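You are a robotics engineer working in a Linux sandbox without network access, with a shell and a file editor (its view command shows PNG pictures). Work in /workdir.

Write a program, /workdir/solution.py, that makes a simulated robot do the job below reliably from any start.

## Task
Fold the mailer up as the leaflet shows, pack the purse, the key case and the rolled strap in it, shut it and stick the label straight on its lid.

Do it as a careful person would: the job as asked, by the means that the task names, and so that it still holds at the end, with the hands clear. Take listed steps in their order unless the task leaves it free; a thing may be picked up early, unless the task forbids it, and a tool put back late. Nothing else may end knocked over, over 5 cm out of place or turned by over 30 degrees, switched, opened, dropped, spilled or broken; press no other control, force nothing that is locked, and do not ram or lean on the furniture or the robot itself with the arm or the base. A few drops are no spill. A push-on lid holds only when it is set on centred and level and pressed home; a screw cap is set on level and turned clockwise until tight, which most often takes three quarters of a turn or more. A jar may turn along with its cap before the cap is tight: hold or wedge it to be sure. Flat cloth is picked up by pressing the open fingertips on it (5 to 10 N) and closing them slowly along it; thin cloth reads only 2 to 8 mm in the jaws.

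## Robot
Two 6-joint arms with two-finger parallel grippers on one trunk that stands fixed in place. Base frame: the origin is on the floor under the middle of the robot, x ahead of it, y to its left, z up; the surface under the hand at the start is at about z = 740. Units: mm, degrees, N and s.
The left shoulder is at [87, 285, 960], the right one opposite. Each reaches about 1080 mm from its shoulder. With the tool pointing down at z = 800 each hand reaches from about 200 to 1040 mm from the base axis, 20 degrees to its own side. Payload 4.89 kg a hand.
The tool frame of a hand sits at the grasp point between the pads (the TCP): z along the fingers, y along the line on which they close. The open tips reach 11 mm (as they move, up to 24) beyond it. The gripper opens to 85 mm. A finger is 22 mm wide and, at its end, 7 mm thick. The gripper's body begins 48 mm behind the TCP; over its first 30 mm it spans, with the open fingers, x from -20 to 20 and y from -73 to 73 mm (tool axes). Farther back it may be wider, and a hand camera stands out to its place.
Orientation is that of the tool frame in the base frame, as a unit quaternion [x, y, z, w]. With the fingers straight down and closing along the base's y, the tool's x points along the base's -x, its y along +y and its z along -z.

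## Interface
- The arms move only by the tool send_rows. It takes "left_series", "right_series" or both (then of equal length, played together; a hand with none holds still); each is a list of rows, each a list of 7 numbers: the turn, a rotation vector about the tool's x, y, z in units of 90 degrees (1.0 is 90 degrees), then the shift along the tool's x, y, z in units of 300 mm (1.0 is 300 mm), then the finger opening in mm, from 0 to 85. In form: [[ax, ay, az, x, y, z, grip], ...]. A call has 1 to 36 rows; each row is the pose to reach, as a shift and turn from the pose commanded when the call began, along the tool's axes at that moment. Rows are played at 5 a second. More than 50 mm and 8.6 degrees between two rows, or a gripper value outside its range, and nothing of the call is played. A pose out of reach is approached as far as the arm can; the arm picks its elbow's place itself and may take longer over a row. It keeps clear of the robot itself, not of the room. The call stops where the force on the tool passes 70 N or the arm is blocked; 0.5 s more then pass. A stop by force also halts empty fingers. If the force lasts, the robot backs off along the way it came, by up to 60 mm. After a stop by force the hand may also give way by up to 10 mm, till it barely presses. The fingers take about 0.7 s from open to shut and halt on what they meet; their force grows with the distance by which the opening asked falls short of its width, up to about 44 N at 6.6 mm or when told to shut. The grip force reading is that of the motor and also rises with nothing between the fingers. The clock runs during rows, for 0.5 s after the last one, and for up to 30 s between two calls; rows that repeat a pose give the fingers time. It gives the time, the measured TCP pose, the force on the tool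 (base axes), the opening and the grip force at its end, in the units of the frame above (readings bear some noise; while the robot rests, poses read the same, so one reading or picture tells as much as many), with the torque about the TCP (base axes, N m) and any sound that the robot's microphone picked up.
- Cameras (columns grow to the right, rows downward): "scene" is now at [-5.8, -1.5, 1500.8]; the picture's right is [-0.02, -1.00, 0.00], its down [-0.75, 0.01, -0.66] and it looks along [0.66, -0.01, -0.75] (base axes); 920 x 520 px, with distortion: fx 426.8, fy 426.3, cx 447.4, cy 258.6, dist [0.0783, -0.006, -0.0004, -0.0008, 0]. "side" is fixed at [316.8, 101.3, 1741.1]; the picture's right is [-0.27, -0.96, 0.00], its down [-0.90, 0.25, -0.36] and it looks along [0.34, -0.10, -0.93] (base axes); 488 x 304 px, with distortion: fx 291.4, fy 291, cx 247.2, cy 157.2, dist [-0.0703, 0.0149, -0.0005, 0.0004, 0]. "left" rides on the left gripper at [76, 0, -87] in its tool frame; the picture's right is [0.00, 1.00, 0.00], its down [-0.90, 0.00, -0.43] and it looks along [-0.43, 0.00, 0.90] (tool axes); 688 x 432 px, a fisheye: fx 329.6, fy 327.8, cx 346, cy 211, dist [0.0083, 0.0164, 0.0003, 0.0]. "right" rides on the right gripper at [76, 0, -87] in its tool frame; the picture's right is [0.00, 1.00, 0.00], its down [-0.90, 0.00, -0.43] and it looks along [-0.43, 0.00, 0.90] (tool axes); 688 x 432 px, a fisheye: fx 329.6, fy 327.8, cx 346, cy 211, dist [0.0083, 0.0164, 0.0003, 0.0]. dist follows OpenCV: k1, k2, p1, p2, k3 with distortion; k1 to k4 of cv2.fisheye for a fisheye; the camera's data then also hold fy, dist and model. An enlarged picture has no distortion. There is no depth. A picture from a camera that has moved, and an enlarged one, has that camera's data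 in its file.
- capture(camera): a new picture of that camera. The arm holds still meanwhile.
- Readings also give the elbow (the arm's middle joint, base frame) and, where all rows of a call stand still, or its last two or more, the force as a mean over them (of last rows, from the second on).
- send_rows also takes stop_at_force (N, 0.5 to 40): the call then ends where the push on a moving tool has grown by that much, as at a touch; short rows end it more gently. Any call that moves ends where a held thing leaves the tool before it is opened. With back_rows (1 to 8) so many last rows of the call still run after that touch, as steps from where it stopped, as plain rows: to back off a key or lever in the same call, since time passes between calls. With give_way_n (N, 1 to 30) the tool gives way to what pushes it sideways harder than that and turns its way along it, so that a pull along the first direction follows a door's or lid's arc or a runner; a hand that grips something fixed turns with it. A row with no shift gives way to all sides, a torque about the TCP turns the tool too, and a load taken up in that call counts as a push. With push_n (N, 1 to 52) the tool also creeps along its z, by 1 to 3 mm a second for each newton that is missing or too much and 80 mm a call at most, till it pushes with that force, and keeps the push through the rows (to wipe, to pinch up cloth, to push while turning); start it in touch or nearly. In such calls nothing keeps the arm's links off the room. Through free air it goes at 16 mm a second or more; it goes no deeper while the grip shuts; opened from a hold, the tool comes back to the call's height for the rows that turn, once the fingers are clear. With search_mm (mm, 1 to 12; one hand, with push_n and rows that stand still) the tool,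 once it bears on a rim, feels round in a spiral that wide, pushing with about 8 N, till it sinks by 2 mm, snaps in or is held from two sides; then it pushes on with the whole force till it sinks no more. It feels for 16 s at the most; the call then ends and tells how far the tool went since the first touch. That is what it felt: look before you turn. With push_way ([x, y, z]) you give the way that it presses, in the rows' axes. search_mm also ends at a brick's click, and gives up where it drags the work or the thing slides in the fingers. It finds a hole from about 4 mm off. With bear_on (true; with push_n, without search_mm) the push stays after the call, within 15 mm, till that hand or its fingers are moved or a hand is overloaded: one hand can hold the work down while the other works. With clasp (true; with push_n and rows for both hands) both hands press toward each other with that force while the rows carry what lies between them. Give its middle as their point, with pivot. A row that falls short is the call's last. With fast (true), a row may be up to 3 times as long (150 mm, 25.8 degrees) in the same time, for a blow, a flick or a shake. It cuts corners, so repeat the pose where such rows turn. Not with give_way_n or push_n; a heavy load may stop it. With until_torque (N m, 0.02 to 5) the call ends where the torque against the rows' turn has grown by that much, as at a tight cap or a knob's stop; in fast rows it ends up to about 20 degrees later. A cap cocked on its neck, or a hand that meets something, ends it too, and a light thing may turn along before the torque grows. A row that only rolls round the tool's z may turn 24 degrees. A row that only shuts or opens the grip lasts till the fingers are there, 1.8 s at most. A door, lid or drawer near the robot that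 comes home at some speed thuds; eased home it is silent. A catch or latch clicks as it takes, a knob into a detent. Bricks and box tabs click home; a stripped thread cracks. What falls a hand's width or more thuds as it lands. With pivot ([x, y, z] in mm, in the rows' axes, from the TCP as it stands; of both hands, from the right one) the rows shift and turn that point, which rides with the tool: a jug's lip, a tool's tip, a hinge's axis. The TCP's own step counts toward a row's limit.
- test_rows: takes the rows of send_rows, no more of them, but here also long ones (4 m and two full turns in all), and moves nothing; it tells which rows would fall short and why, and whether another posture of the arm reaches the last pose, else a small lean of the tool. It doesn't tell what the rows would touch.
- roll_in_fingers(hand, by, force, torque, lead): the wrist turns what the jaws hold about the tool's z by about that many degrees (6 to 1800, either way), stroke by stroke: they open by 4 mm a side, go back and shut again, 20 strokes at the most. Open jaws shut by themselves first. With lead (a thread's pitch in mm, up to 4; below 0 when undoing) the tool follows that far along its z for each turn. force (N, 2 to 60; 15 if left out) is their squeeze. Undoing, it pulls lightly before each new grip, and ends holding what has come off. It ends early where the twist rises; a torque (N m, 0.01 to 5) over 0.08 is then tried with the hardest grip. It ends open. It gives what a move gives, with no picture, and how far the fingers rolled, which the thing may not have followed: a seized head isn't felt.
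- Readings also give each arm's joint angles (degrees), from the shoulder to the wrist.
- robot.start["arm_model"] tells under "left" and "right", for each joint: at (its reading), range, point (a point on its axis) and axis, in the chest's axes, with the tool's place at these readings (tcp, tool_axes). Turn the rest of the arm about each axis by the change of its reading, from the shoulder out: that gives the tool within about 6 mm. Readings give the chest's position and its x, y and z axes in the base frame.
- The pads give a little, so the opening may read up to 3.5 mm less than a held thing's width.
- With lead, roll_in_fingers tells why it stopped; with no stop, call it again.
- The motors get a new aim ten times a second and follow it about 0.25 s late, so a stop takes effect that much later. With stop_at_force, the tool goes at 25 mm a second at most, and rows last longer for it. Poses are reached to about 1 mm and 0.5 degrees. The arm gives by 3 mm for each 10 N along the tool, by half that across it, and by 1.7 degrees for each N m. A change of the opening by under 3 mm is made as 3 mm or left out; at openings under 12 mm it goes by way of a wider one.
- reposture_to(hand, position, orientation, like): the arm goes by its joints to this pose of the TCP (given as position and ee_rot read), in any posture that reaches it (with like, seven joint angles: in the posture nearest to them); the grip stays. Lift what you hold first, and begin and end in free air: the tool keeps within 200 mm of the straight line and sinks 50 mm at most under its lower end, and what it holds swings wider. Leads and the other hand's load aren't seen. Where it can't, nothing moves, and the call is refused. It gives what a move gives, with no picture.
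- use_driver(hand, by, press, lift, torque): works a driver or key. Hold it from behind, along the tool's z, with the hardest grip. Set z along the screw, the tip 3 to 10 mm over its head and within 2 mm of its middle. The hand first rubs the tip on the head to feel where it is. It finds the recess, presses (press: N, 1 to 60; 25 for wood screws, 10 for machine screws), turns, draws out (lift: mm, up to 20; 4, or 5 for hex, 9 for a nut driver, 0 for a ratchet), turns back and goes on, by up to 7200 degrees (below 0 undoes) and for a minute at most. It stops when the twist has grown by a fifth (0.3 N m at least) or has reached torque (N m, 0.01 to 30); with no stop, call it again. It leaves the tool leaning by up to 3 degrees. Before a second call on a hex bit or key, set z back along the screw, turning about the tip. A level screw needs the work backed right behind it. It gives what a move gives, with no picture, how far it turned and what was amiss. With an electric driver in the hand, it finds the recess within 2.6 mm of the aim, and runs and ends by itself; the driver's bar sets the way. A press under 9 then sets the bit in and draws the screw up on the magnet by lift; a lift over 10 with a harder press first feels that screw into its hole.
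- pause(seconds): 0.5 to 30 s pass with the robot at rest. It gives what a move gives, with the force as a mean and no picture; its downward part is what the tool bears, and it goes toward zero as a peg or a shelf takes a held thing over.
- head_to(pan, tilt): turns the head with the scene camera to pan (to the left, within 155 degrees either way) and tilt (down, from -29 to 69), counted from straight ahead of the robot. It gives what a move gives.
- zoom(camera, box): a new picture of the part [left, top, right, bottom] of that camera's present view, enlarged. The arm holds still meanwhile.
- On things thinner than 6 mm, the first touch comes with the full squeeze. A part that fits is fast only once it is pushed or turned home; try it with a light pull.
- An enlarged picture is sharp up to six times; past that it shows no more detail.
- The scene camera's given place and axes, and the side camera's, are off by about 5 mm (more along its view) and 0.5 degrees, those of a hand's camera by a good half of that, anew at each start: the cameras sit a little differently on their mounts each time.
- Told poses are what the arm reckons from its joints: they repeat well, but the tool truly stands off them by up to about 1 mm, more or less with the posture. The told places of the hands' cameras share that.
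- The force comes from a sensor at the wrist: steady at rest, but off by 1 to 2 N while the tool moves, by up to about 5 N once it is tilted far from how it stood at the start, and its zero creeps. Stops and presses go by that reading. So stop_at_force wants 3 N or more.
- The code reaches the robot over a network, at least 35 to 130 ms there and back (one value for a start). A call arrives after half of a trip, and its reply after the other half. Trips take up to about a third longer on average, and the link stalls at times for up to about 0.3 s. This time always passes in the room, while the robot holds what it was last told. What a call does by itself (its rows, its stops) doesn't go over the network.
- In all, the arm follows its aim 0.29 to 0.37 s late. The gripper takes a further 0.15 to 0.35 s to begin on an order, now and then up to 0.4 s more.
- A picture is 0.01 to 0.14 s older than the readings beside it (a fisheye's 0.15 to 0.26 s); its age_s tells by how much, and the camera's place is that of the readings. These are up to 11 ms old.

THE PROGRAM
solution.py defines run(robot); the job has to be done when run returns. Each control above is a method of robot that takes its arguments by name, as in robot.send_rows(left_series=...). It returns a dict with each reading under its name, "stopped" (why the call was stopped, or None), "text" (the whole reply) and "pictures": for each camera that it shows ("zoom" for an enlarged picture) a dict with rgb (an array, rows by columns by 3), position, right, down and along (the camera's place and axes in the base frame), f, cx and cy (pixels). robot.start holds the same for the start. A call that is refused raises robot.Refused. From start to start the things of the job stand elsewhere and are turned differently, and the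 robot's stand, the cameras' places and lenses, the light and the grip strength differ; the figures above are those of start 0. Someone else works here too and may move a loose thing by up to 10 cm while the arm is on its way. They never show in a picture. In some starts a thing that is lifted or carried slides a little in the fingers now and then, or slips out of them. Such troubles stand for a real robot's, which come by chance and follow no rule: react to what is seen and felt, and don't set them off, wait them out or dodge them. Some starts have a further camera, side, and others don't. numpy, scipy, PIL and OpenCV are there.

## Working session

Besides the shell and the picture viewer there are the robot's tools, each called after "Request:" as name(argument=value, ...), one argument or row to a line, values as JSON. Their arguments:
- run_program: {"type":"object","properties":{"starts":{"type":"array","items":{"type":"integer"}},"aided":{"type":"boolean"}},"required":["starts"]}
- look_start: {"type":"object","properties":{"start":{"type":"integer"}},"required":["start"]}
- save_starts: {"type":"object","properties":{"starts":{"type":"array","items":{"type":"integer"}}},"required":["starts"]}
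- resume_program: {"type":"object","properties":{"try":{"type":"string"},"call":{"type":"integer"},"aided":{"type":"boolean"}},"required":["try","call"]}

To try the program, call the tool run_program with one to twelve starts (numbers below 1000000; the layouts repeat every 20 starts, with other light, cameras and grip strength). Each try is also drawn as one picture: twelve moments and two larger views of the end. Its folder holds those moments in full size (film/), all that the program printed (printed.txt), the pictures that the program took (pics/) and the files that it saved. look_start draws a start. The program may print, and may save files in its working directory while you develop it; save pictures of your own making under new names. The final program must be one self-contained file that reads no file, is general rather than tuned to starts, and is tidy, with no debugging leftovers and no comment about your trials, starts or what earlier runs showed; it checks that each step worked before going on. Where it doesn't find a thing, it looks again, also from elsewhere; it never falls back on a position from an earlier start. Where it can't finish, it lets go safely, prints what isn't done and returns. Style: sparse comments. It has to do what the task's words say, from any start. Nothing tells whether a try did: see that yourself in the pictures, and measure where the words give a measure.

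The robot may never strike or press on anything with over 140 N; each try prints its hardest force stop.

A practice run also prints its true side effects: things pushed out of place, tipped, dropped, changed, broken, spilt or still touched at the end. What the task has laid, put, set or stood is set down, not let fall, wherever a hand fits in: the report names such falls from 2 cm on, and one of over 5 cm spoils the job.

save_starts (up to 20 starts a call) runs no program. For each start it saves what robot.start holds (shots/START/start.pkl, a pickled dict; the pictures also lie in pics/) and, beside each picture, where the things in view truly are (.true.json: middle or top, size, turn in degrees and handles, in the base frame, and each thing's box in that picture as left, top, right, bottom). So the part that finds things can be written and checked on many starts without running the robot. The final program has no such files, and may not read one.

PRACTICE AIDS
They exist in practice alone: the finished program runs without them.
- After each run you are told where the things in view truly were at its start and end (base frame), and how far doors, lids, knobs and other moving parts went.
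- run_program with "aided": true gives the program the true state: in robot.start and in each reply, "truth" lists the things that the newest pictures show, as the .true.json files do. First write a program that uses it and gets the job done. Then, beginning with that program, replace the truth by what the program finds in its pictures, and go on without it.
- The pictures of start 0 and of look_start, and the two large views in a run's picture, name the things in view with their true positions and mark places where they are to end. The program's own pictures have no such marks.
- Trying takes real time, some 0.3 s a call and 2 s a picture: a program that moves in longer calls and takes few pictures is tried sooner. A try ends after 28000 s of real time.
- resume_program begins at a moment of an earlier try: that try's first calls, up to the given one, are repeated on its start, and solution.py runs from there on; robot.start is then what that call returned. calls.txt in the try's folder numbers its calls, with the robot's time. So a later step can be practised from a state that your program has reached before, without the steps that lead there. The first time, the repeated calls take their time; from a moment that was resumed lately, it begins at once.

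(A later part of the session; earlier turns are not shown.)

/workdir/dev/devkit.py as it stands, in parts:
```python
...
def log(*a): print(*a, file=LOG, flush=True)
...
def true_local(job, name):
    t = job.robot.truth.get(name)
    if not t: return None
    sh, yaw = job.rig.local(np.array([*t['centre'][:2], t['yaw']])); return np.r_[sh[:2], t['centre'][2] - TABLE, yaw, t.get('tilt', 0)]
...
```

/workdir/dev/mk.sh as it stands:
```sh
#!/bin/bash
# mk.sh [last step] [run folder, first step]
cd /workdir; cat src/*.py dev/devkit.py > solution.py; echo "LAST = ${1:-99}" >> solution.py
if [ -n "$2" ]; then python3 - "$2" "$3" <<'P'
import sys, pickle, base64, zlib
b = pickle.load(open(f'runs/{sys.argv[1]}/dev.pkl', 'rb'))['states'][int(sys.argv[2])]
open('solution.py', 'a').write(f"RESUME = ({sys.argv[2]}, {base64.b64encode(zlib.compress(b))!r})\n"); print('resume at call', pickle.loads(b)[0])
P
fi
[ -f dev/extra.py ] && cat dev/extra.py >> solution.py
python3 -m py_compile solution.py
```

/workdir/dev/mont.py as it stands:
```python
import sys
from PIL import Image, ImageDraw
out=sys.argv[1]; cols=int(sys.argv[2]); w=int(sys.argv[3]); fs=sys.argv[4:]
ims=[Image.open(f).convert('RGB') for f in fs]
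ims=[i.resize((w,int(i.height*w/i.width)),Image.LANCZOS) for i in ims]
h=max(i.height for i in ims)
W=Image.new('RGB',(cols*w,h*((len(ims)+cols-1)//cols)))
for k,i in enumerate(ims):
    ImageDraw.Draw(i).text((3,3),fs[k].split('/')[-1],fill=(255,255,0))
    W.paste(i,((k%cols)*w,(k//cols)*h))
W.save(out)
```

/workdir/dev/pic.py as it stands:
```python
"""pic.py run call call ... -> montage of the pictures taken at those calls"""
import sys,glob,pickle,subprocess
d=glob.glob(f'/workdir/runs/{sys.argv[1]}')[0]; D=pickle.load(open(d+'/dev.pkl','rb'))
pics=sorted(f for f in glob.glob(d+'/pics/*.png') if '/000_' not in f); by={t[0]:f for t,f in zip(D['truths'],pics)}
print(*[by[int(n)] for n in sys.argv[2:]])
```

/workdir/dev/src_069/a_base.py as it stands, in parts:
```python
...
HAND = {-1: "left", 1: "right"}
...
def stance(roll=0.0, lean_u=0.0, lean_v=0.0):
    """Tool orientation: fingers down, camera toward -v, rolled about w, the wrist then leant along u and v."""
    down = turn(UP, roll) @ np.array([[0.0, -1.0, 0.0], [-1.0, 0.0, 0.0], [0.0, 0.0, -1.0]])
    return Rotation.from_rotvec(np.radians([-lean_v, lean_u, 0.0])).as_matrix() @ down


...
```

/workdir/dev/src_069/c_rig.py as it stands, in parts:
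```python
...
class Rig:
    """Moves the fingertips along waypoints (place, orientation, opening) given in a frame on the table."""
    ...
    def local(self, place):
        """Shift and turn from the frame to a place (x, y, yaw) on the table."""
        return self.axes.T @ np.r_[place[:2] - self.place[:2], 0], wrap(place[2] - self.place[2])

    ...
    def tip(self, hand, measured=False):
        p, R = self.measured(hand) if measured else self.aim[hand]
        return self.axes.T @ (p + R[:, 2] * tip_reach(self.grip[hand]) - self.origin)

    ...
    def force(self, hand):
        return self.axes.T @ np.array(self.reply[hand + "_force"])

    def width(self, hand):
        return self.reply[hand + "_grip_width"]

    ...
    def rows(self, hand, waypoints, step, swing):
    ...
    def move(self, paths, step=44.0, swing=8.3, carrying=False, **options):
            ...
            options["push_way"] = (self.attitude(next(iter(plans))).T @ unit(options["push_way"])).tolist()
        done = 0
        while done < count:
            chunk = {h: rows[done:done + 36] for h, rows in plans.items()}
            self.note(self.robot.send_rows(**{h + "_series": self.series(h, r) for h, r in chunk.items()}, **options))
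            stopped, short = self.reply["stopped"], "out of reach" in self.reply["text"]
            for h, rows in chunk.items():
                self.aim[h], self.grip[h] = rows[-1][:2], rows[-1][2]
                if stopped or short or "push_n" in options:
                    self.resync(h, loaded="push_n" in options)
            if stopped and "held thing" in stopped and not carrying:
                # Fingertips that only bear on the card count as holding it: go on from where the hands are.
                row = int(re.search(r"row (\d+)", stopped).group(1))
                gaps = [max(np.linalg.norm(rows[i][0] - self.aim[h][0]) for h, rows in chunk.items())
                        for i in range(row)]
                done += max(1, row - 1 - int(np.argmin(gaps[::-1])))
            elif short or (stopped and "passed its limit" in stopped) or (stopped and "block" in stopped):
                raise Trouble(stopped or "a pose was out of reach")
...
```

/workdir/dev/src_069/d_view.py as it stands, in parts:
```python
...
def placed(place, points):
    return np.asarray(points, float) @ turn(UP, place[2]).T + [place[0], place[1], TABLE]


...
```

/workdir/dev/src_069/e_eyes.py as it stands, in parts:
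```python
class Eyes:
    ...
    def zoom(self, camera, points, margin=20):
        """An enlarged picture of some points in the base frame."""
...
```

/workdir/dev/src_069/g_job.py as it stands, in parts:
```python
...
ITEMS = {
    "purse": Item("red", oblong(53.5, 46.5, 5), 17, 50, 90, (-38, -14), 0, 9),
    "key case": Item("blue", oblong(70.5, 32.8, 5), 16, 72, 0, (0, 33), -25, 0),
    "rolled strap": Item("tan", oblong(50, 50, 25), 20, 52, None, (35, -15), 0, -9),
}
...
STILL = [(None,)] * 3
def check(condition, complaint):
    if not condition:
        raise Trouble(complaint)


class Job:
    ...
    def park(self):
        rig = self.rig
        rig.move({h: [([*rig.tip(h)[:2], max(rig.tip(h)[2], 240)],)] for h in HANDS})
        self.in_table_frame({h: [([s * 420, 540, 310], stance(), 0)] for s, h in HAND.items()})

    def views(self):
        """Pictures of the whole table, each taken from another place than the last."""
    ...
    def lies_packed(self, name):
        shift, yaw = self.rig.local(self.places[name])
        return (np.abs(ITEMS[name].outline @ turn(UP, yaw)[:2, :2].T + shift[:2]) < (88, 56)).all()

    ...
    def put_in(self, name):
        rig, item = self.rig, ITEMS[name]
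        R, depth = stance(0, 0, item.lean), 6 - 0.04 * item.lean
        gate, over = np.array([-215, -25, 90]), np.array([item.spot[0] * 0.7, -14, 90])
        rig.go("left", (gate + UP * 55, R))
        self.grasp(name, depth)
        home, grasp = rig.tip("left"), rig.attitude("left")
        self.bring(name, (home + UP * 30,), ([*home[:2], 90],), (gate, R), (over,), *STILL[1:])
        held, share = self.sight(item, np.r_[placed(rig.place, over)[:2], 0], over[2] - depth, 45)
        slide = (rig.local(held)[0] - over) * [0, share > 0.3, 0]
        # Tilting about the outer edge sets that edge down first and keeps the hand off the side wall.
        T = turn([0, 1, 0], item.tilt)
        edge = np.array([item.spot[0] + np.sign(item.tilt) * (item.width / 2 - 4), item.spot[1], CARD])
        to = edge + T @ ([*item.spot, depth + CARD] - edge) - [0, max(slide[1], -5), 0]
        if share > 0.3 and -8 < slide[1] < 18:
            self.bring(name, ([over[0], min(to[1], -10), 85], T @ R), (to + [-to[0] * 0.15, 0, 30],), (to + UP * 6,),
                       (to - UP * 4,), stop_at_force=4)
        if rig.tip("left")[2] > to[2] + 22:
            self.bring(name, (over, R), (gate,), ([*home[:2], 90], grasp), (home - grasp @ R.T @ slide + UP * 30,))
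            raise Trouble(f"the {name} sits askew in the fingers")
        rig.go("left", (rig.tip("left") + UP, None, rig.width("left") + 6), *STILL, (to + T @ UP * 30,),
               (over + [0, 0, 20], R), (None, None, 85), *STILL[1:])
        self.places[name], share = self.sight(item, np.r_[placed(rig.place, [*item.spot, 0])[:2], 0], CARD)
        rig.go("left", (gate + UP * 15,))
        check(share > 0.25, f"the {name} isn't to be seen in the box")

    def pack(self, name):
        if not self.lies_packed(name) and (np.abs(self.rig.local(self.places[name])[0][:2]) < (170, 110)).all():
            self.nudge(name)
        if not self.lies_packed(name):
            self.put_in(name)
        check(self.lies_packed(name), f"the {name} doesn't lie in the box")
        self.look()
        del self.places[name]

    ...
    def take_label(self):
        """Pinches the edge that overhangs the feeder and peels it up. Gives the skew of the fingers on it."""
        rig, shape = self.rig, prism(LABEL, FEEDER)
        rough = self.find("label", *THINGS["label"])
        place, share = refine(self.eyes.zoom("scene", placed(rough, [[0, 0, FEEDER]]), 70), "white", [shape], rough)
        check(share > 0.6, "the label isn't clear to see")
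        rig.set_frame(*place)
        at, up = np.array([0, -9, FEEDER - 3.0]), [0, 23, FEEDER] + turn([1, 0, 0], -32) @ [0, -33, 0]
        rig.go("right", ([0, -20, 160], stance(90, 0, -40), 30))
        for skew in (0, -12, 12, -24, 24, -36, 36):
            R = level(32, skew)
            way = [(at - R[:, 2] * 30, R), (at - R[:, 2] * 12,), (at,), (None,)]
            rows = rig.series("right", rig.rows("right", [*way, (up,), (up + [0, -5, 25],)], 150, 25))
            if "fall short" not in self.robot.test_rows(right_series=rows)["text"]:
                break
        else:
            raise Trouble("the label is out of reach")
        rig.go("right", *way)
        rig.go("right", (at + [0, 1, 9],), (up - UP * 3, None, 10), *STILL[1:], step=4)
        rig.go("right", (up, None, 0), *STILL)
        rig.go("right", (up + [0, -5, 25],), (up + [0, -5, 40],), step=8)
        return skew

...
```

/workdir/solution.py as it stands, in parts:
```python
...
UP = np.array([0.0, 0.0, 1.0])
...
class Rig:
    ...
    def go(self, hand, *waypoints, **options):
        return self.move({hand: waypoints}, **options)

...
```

```bash
cd /workdir && cat > dev/extra.py <<'E'
_m2 = Rig.move; J = [None]
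def move2(self, paths, **kw):
    out = _m2(self, paths, **kw)
    if J[0] and self.tip('right')[2] < 140:
        J[0].eyes.zoom('right', placed(self.place, [[0, -5, 85]]), 45); log('   lab', true_local(J[0], 'label'), self.tip('right', True), self.width('right'))
    return out
Rig.move = move2
_tl = Job.take_label
def take_label(self):
    J[0] = self; _tl(self); J[0] = None; raise RuntimeError('enough')
Job.take_label = take_label
E
dev/mk.sh 21 070_start4009 21
```

```text
resume at call 212
```

Request:
resume_program(
  try="070_start4009",
  call=212,
  aided=true,
)

```text
start 4009: the program ran to its end; ended at 562 s after 16 calls; force stops 0; side effects: parcel label is still touched; picture: runs/071_start4009/film.png
truly, at the start (base frame, mm): mailer middle [579.0, 62.0, 741.0], turned -82.0 degrees; purse middle [606.0, 460.0, 758.0], turned -103.0 degrees; mailer inside top [583.0, 63.0, 743.0], turned -82.0 degrees; key case middle [687.0, 433.0, 758.0], turned -114.0 degrees; rolled strap middle [768.0, 406.0, 759.0], turned 71.0 degrees; label middle [588.0, -226.0, 815.0], turned -96.0 degrees; mailer right wall top middle [601.0, -88.0, 741.0], turned to 0.0 degrees (shut 90.0, open 0.0); mailer right inner wall middle [605.0, -118.0, 741.0], turned to 0.0 degrees (shut 90.0, open 0.0); mailer right front ear middle [516.0, -62.0, 741.0], turned to -0.0 degrees (shut 90.0, open 0.0); mailer right outer wall middle [596.0, -57.0, 741.0], turned to -0.0 degrees (shut 90.0, open 0.0); label feeder middle [648.0, -233.0, 777.0], turned -96.0 degrees; mailer right back ear middle [675.0, -39.0, 741.0], turned to 0.0 degrees (shut 90.0, open 0.0); mailer front wall middle [499.0, 51.0, 741.0], turned to 0.0 degrees (shut 90.0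, open 0.0); mailer left inner wall middle [553.0, 243.0, 741.0], turned to 0.0 degrees (shut 90.0, open 0.0); mailer back wall middle [660.0, 74.0, 741.0], turned to -0.0 degrees (shut 90.0, open 0.0); order board middle [687.0, 433.0, 744.0], turned -109.0 degrees
truly, at the end (base frame, mm): mailer middle [501.0, 26.0, 741.0], turned -89.0 degrees; purse middle [489.0, 67.0, 752.0], turned -179.0 degrees; mailer inside top [505.0, 26.0, 743.0], turned -89.0 degrees; key case middle [536.0, 28.0, 752.0], turned -89.0 degrees; rolled strap middle [489.0, -10.0, 753.0], turned 72.0 degrees; label middle [588.0, -227.0, 866.0], turned -96.0 degrees; label feeder middle [648.0, -233.0, 777.0], turned -96.0 degrees; mailer right wall top middle [502.0, -64.0, 796.0], turned to 93.3 degrees (shut 90.0, open 0.0); mailer right back ear middle [531.0, -64.0, 767.0], turned to 89.5 degrees (shut 90.0, open 0.0); mailer right outer wall middle [502.0, -68.0, 769.0], turned to 89.5 degrees (shut 90.0, open 0.0); mailer right inner wall middle [502.0, -60.0, 769.0], turned to 86.0 degrees (shut 90.0, open 0.0); mailer right lid wing middle [502.0, -54.0, 774.0], turned to 95.6 degrees (shut 90.0, open 0.0); mailer right front ear middle [471.0, -64.0, 768.0], turned to 89.5 degrees (shut 90.0, open 0.0); mailer lid middle [501.0, 26.0, 794.0], turned to 91.4 degrees (shut 90.0, open 0.0); mailer back wall middle [554.0, 27.0, 769.0], turned to 91.1 degrees (shut 90.0, open 0.0); mailer tuck flap middle [449.0, 25.0, 768.0], turned to 88.1 degrees (shut 90.0, open 0.0)
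truly, parts that move: mailer right wall top turns from 90 (shut) to 0 (open) degrees: 0 at the start, 0 to 94.8 on the way, 93.3 at the end; mailer right inner wall turns from 90 (shut) to 0 (open) degrees: 0 at the start, -0.1 to 110.1 on the way, 86 at the end; mailer right front ear turns from 90 (shut) to 0 (open) degrees: -0 at the start, -24.7 to 90 on the way, 89.5 at the end; mailer right outer wall turns from 90 (shut) to 0 (open) degrees: -0 at the start, -0 to 90.4 on the way, 89.5 at the end; mailer right back ear turns from 90 (shut) to 0 (open) degrees: 0 at the start, -27.8 to 90 on the way, 89.5 at the end; mailer front wall turns from 90 (shut) to 0 (open) degrees: 0 at the start, 0 to 145.1 on the way, 89.3 at the end; mailer left inner wall turns from 90 (shut) to 0 (open) degrees: 0 at the start, 0 to 109.9 on the way, 85.8 at the end; mailer back wall turns from 90 (shut) to 0 (open) degrees: -0 at the start, -0 to 148.1 on the way, 91.1 at the end
```

```bash
cd /workdir; grep lab runs/071_start4009/log.txt | cut -c1-120; python3 dev/mont.py pics/m.png 4 360 $(ls runs/071_start4009/pics/*zoom.png | tail -5 | head -4)
```

```text
== 21 lay the label on the lid call 212 t544
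  look#215 lay_label [502.2  25.8 -89.2] err[ 0.2  1.2 -0.2] sh0.65  | lbe=90 lfe=90 liw=86 llw=93 low=90 lwt=93
   lab [-0.2 -3.3 75.   0.2  0. ] [-0.7 -9.4 70.5] 30.4
   lab [ 0.4 -0.2 83.   0.2 17. ] [-0.5 -5.3 88.1] 10.4
   lab [ 0.3  0.8 87.   0.2 31. ] [-0.6 -5.5 91.5] 0.5
   lab [  0.9  -4.2 126.    0.2  34. ] [ -0.5  -9.9 130.5] 0.5
TROUBLE 227 RuntimeError('enough') ['  File "solution.py", line 1461, in take_label', "    J[0] = self; _tl(self); J[0] 
```

View /workdir/pics/m.png

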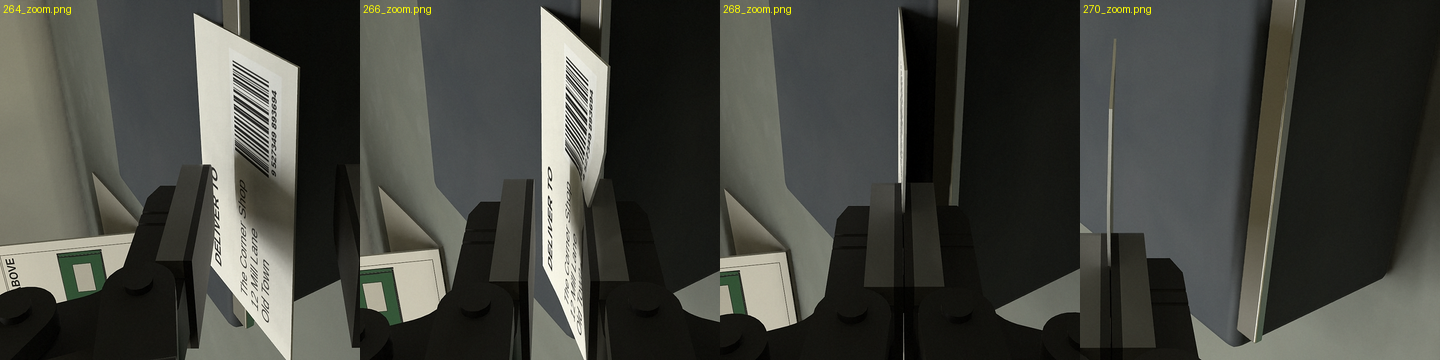

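```bash
cd /workdir && python3 - <<'E'
import re
p='src/g_job.py'; s=open(p).read()
old=s[s.index('        rig.go("right", (at + [0, 1, 9],), (up - UP * 3'):s.index('        return skew')]
new='''        rig.go("right", (at + UP * 6, None, 10), *STILL[1:], step=4)
        rig.go("right", (at + UP * 7, None, 0), *STILL)
        rig.go("right", (up,), (up + [0, -5, 25],), (up + [0, -5, 40],), step=6)
'''
s=s.replace(old,new); open(p,'w').write(s)
E
cat >> dev/extra.py <<'E'
_sf = Rig.set_frame
OFF = np.array([0, 0, 0.])
def set_frame(self, x, y, yaw):
    _sf(self, x, y, yaw)
    if J[0] and abs(y) > 150: self.origin = self.origin + self.axes @ OFF
Rig.set_frame = set_frame
E
dev/mk.sh 21 070_start4009 21; echo "OFF[:] = 0, 1, -3" >> solution.py
```

```text
resume at call 212
```

Request:
resume_program(
  try="070_start4009",
  call=212,
  aided=true,
)

```text
start 4009: the program ran to its end; ended at 562 s after 16 calls; force stops 0; side effects: parcel label is still touched; picture: runs/072_start4009/film.png
truly, at the start (base frame, mm): mailer middle [579.0, 62.0, 741.0], turned -82.0 degrees; purse middle [606.0, 460.0, 758.0], turned -103.0 degrees; mailer inside top [583.0, 63.0, 743.0], turned -82.0 degrees; key case middle [687.0, 433.0, 758.0], turned -114.0 degrees; rolled strap middle [768.0, 406.0, 759.0], turned 71.0 degrees; label middle [588.0, -226.0, 815.0], turned -96.0 degrees; mailer right wall top middle [601.0, -88.0, 741.0], turned to 0.0 degrees (shut 90.0, open 0.0); mailer right inner wall middle [605.0, -118.0, 741.0], turned to 0.0 degrees (shut 90.0, open 0.0); mailer right front ear middle [516.0, -62.0, 741.0], turned to -0.0 degrees (shut 90.0, open 0.0); mailer right outer wall middle [596.0, -57.0, 741.0], turned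 to -0.0 degrees (shut 90.0, open 0.0); label feeder middle [648.0, -233.0, 777.0], turned -96.0 degrees; mailer right back ear middle [675.0, -39.0, 741.0], turned to 0.0 degrees (shut 90.0, open 0.0); mailer front wall middle [499.0, 51.0, 741.0], turned to 0.0 degrees (shut 90.0, open 0.0); mailer left inner wall middle [553.0, 243.0, 741.0], turned to 0.0 degrees (shut 90.0, open 0.0); mailer back wall middle [660.0, 74.0, 741.0], turned to -0.0 degrees (shut 90.0, open 0.0); order board middle [687.0, 433.0, 744.0], turned -109.0 degrees
truly, at the end (base frame, mm): mailer middle [501.0, 26.0, 741.0], turned -89.0 degrees; label middle [586.0, -226.0, 865.0], turned -96.0 degrees; label feeder middle [648.0, -233.0, 777.0], turned -96.0 degrees; mailer right wall top middle [502.0, -64.0, 796.0], turned to 93.3 degrees (shut 90.0, open 0.0); mailer right outer wall middle [502.0, -68.0, 769.0], turned to 89.5 degrees (shut 90.0, open 0.0); mailer right inner wall middle [502.0, -60.0, 769.0], turned to 86.0 degrees (shut 90.0, open 0.0); mailer right lid wing middle [502.0, -54.0, 774.0], turned to 95.6 degrees (shut 90.0, open 0.0); mailer right front ear middle [471.0, -64.0, 768.0], turned to 89.5 degrees (shut 90.0, open 0.0); mailer lid middle [501.0, 26.0, 794.0], turned to 91.4 degrees (shut 90.0, open 0.0); mailer back wall middle [554.0, 27.0, 769.0], turned to 91.1 degrees (shut 90.0, open 0.0); mailer tuck flap middle [449.0, 25.0, 768.0], turned to 88.1 degrees (shut 90.0, open 0.0); mailer front wall middle [446.0, 25.0, 769.0], turned to 89.3 degrees (shut 90.0, open 0.0); mailer left lid wing middle [500.0, 107.0, 774.0], turned to 93.3 degrees (shut 90.0, open 0.0); mailer left wall top middle [499.0, 116.0, 796.0], turned to 93.4 degrees (shut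 90.0, open 0.0); mailer left inner wall middle [499.0, 112.0, 769.0], turned to 85.8 degrees (shut 90.0, open 0.0); order board middle [687.0, 433.0, 744.0], turned -109.0 degrees
truly, parts that move: mailer right wall top turns from 90 (shut) to 0 (open) degrees: 0 at the start, 0 to 93.3 on the way, 93.3 at the end; mailer right inner wall turns from 90 (shut) to 0 (open) degrees: 0 at the start, 0 to 86 on the way, 86 at the end; mailer right front ear turns from 90 (shut) to 0 (open) degrees: -0 at the start, -0 to 89.5 on the way, 89.5 at the end; mailer right outer wall turns from 90 (shut) to 0 (open) degrees: -0 at the start, -0 to 89.5 on the way, 89.5 at the end; mailer right back ear turns from 90 (shut) to 0 (open) degrees: 0 at the start, 0 to 0 on the way, 0 at the end; mailer front wall turns from 90 (shut) to 0 (open) degrees: 0 at the start, 0 to 89.3 on the way, 89.3 at the end; mailer left inner wall turns from 90 (shut) to 0 (open) degrees: 0 at the start, 0 to 85.8 on the way, 85.8 at the end; mailer back wall turns from 90 (shut) to 0 (open) degrees: -0 at the start, -0 to 91.1 on the way, 91.1 at the end
```

```bash
cd /workdir; grep "  lab" runs/072_start4009/log.txt | cut -c1-120; grep take_label runs/072_start4009/moves.txt; dev/mk.sh 21 070_start4009 21; echo "OFF[:] = 0, -6, 3" >> solution.py
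```

```text
   lab [-0.2 -3.3 75.   0.2  0. ] [-0.9 -9.  70.3] 30.4
   lab [-0.2 -3.3 77.   0.2  0. ] [-0.4 -9.3 76.4] 10.4
   lab [-0.2 -3.3 80.   0.2  2. ] [-0.4 -9.7 77.8] 1.3
   lab [  0.1  -6.3 125.    0.2  31. ] [ -1.1 -10.1 131. ] 0.5
resume at call 212
```

Request:
resume_program(
  try="070_start4009",
  call=212,
  aided=true,
)

```text
start 4009: the program ran to its end; ended at 563 s after 16 calls; force stops 0; side effects: parcel label is still touched; picture: runs/073_start4009/film.png
truly, at the start (base frame, mm): mailer middle [579.0, 62.0, 741.0], turned -82.0 degrees; purse middle [606.0, 460.0, 758.0], turned -103.0 degrees; mailer inside top [583.0, 63.0, 743.0], turned -82.0 degrees; key case middle [687.0, 433.0, 758.0], turned -114.0 degrees; rolled strap middle [768.0, 406.0, 759.0], turned 71.0 degrees; label middle [588.0, -226.0, 815.0], turned -96.0 degrees; mailer right wall top middle [601.0, -88.0, 741.0], turned to 0.0 degrees (shut 90.0, open 0.0); mailer right inner wall middle [605.0, -118.0, 741.0], turned to 0.0 degrees (shut 90.0, open 0.0); mailer right front ear middle [516.0, -62.0, 741.0], turned to -0.0 degrees (shut 90.0, open 0.0); mailer right outer wall middle [596.0, -57.0, 741.0], turned to -0.0 degrees (shut 90.0, open 0.0); label feeder middle [648.0, -233.0, 777.0], turned -96.0 degrees; mailer right back ear middle [675.0, -39.0, 741.0], turned to 0.0 degrees (shut 90.0, open 0.0); mailer front wall middle [499.0, 51.0, 741.0], turned to 0.0 degrees (shut 90.0, open 0.0); mailer left inner wall middle [553.0, 243.0, 741.0], turned to 0.0 degrees (shut 90.0, open 0.0); mailer back wall middle [660.0, 74.0, 741.0], turned to -0.0 degrees (shut 90.0, open 0.0); order board middle [687.0, 433.0, 744.0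], turned -109.0 degrees
truly, at the end (base frame, mm): mailer middle [501.0, 26.0, 741.0], turned -89.0 degrees; label middle [586.0, -226.0, 866.0], turned -97.0 degrees; label feeder middle [648.0, -233.0, 777.0], turned -96.0 degrees; mailer right wall top middle [502.0, -64.0, 796.0], turned to 93.3 degrees (shut 90.0, open 0.0); mailer right outer wall middle [502.0, -68.0, 769.0], turned to 89.5 degrees (shut 90.0, open 0.0); mailer right inner wall middle [502.0, -60.0, 769.0], turned to 86.0 degrees (shut 90.0, open 0.0); mailer right lid wing middle [502.0, -54.0, 774.0], turned to 95.6 degrees (shut 90.0, open 0.0); mailer right front ear middle [471.0, -64.0, 768.0], turned to 89.5 degrees (shut 90.0, open 0.0); mailer lid middle [501.0, 26.0, 794.0], turned to 91.4 degrees (shut 90.0, open 0.0); mailer back wall middle [554.0, 27.0, 769.0], turned to 91.1 degrees (shut 90.0, open 0.0); mailer tuck flap middle [449.0, 25.0, 768.0], turned to 88.1 degrees (shut 90.0, open 0.0); mailer front wall middle [446.0, 25.0, 769.0], turned to 89.3 degrees (shut 90.0, open 0.0); mailer left lid wing middle [500.0, 107.0, 774.0], turned to 93.3 degrees (shut 90.0, open 0.0); mailer left wall top middle [499.0, 116.0, 796.0], turned to 93.4 degrees (shut 90.0, open 0.0); mailer left inner wall middle [499.0, 112.0, 769.0], turned to 85.8 degrees (shut 90.0, open 0.0); order board middle [687.0, 433.0, 744.0], turned -109.0 degrees
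truly, parts that move: mailer right wall top turns from 90 (shut) to 0 (open) degrees: 0 at the start, 0 to 93.3 on the way, 93.3 at the end; mailer right inner wall turns from 90 (shut) to 0 (open) degrees: 0 at the start, 0 to 86 on the way, 86 at the end; mailer right front ear turns from 90 (shut) to 0 (open) degrees: -0 at the start, -0 to 89.5 on the way, 89.5 at the end; mailer right outer wall turns from 90 (shut) to 0 (open) degrees: -0 at the start, -0 to 89.5 on the way, 89.5 at the end; mailer right back ear turns from 90 (shut) to 0 (open) degrees: 0 at the start, 0 to 0 on the way, 0 at the end; mailer front wall turns from 90 (shut) to 0 (open) degrees: 0 at the start, 0 to 89.3 on the way, 89.3 at the end; mailer left inner wall turns from 90 (shut) to 0 (open) degrees: 0 at the start, 0 to 85.8 on the way, 85.8 at the end; mailer back wall turns from 90 (shut) to 0 (open) degrees: -0 at the start, -0 to 91.1 on the way, 91.1 at the end
```

```bash
cd /workdir; grep "  lab" runs/073_start4009/log.txt | cut -c1-120; python3 dev/mont.py pics/m.png 4 300 $(ls runs/072_start4009/pics/*zoom.png | tail -5 | head -4) $(ls runs/073_start4009/pics/*zoom.png | tail -5 | head -4)
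```

```text
   lab [-0.2 -3.3 75.   0.2  0. ] [-0.6 -9.3 70.1] 30.4
   lab [-0.2 -3.3 78.   0.2  0. ] [-1.4 -9.1 76.1] 10.4
   lab [-0.3 -2.3 80.   0.2  5. ] [-1.6 -9.2 77.3] 0.5
   lab [ -0.   -5.3 126.   -0.8  35. ] [ -0.9 -10.5 131.1] 0.5
```

View /workdir/pics/m.png

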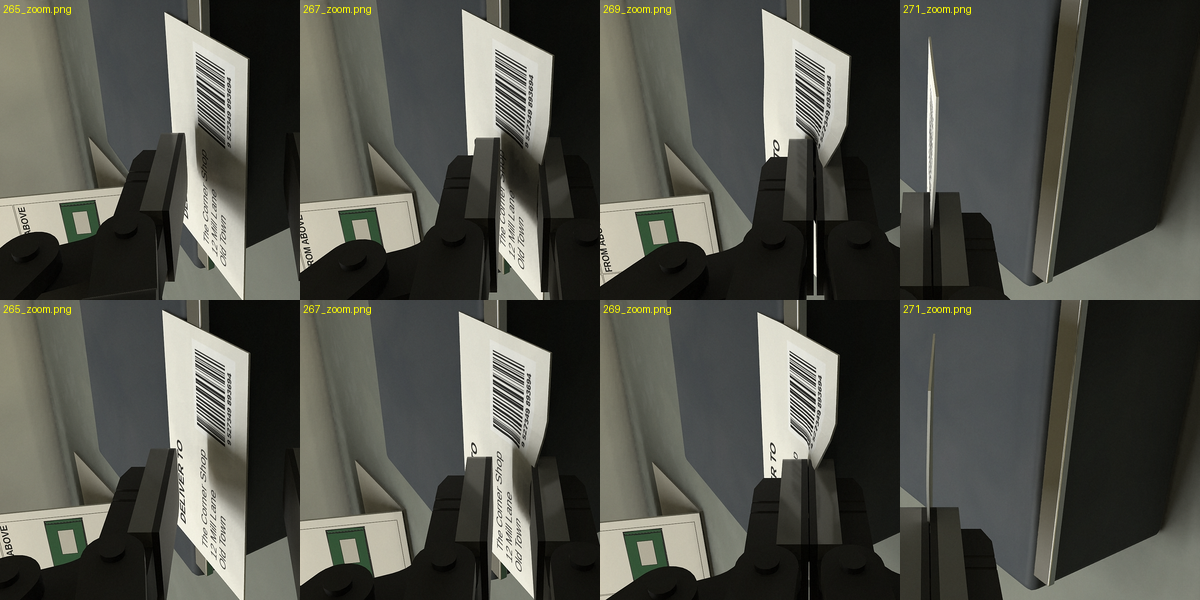

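```bash
cd /workdir && rm dev/extra.py; grep -E "^#1(3[1-9]|4[0-9]|5[0-5]) " runs/070_start5010/moves.txt | cut -c1-90; grep -h "sight.*rest8" runs/070_start{1002,2006,3007,4009,6011}/log.txt | cut -c1-110;  python3 dev/mont.py pics/m.png 3 400 $(python3 dev/pic.py 070_start5010 138 141 151 154 183 211)
```

```text
#131 t351 put_in:1092 L[-215.  -26.  143.]F[ 0.9 -0.6  1.2]w0.0
#132 t354 grasp:1073 L[-317.  201.   98.]F[ 0.7 -0.2  0.3]w74.1
#134 t355 grasp:1078 L[-317.  196.   37.]F[ 1.4 -0.6  0.8]w74.1
#135 t357 grasp:1079 L[-317.  197.   12.]F[ 0.8 -0.9  0.4]w74.1
#136 t359 grasp:1080 L[-317.  197.   13.]F[ 0.3 -0.4  0.6]w47.6
#137 t364 put_in:1095 L[-27. -15.  87.]F[ 0.3 -0.2  0.5]w47.2
#139 t369 put_in:1103 L[-37. -10.  14.]F[0.9 0.5 1. ]w47.2
#140 t371 put_in:1108 L[-27. -14. 110.]F[ 0.6 -0.   0.7]w85.3
#142 t373 put_in:1111 L[-216.  -24.  105.]F[ 1.1 -0.6  0.3]w85.3
#144 t376 put_in:1092 L[-216.  -25.  146.]F[1.2 0.4 0. ]w85.3
#145 t378 grasp:1073 L[-342.  118.  100.]F[1.7 0.3 0.1]w85.3
#147 t380 grasp:1078 L[-339.  118.   40.]F[ 2.2 -0.2  0.2]w85.3
#148 t382 grasp:1079 L[-340.  118.   16.]F[ 2.1 -0.4 -0.2]w85.3
#149 t384 grasp:1080 L[-340.  117.   15.]F[ 2.5  0.1 -0.9]w72.0
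#150 t387 put_in:1095 L[ -0. -14.  89.]F[ 1.2  0.3 -0.1]w72.0
#152 t392 put_in:1103 L[-0. 32. 25.]F[ 1.4 -0.3  0.9]w72.0
#153 t395 put_in:1108 L[ -0. -14. 110.]F[ 1.4 -0.3  0.5]w85.3
#155 t397 put_in:1111 L[-216.  -25.  105.]F[1.5 0.3 0. ]w85.3
  sight#144 purse rest84 [-28.  -12.9 -89.6] sh0.64 true [-28.2 -14.   93.  -89.9   0. ] from [-26.6 -14. ]
  sight#157 key case rest83 [  0.3 -16.   -0. ] sh0.66 true [  -0.3  -14.9   92.  -179.9    0. ] from [  0. -1
  sight#170 rolled strap rest84 [  24.   -13.8 -105.3] sh0.66 true [ 23.6 -16.   93.   10.1   0. ] from [ 24.5
  sight#165 purse rest84 [-28.1 -13.   89.7] sh0.64 true [-27.4 -13.2  93.   90.    0. ] from [-26.6 -14. ]
  sight#178 key case rest83 [  2.5 -12.6   0.4] sh0.51 true [  0.5 -18.2  95.   -0.    0. ] from [  0. -14.]
  sight#191 rolled strap rest84 [ 23.9 -14.5 -84.3] sh0.84 true [  24.3  -14.1   94.  -179.1    1. ] from [ 24
  sight#146 purse rest84 [-26.2 -13.7  88.2] sh0.52 true [-28.3 -13.1  91.   89.7   1. ] from [-26.6 -14. ]
  sight#159 key case rest83 [ -0.5 -15.9   0.3] sh0.73 true [ -0.6 -14.4  91.    0.8   0. ] from [ -0. -14.]
  sight#172 rolled strap rest84 [ 23.1 -10.8 -79.5] sh0.59 true [ 23.3 -13.9  97.  176.6   1. ] from [ 24.5 -1
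  sight#148 purse rest84 [-27.2 -16.3  90.6] sh0.51 true [-27.3 -15.7  91.  -89.5   0. ] from [-26.6 -14. ]
  sight#161 key case rest83 [  0.8 -16.6  -0.1] sh0.60 true [  0.4 -16.1  92.   -0.4   0. ] from [ -0. -14.]
  sight#174 rolled strap rest84 [ 25.  -14.1 -65.5] sh0.78 true [ 24.4 -13.3  94.  160.6   0. ] from [ 24.5 -1
  sight#139 purse rest84 [-27.7 -12.9 -89.8] sh0.57 true [-26.5 -13.8  93.  -89.8   0. ] from [-26.6 -14. ]
  sight#152 key case rest83 [ -0.  -16.8   0.3] sh0.64 true [   0.4  -16.6   91.  -179.7    1. ] from [ -0. -1
  sight#165 rolled strap rest84 [ 24.9  -9.2 -85.6] sh0.59 true [ 25.4 -14.1  95.    0.1   1. ] from [ 24.5 -1
```

View /workdir/pics/m.png

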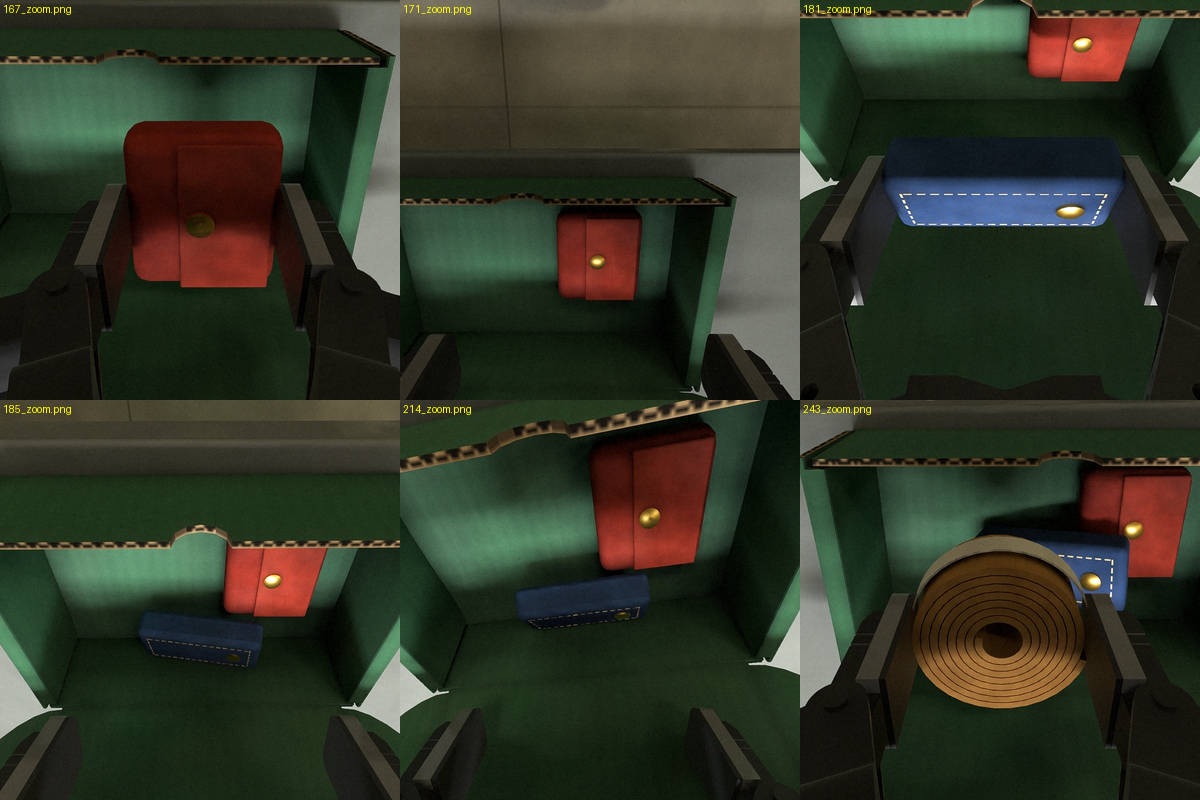

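```bash
cd /workdir && python3 - <<'E'
p='src/g_job.py'; s=open(p).read()
def rep(a,b):
    global s
    assert s.count(a)==1,(a,s.count(a)); s=s.replace(a,b)
rep('(-38, -14), 0, 9)','(-38, -17), 0, 9)'); rep('(35, -15), 0, -9)','(35, -17), 0, -9)')
rep('''        slide = (rig.local(held)[0] - over) * [0, share > 0.3, 0]
''','''        slide = rig.local(held)[0] - over
        slide *= [0, share > 0.3 and abs(slide[1]) > 6, 0]
''')
rep('''        check(share > 0.25, f"the {name} isn't to be seen in the box")
''','''        within = (np.abs(rig.local(self.places[name])[0][:2]) < (75, 50)).all()
        check(share > 0.25 and within, f"the {name} isn't to be seen in the box")
''')
rep('''        check(self.lies_packed(name), f"the {name} doesn't lie in the box")
''','')
rep('''stance(), 0)] for s, h in HAND.items()})

    def views''','''stance(), 0), *STILL[1:]] for s, h in HAND.items()})

    def views''')
open(p,'w').write(s)
p='src/c_rig.py'; s=open(p).read()
rep('''                if stopped or short or "push_n" in options:
''','''                rests = len(rows) > 2 and np.allclose(rows[-1][0], rows[-3][0])
                free = rests and self.tip(h)[2] > 100 and np.linalg.norm(self.force(h)) < 3
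                if free or stopped or short or "push_n" in options:
''')
open(p,'w').write(s)
E
dev/mk.sh
```

```text
(no output)
```

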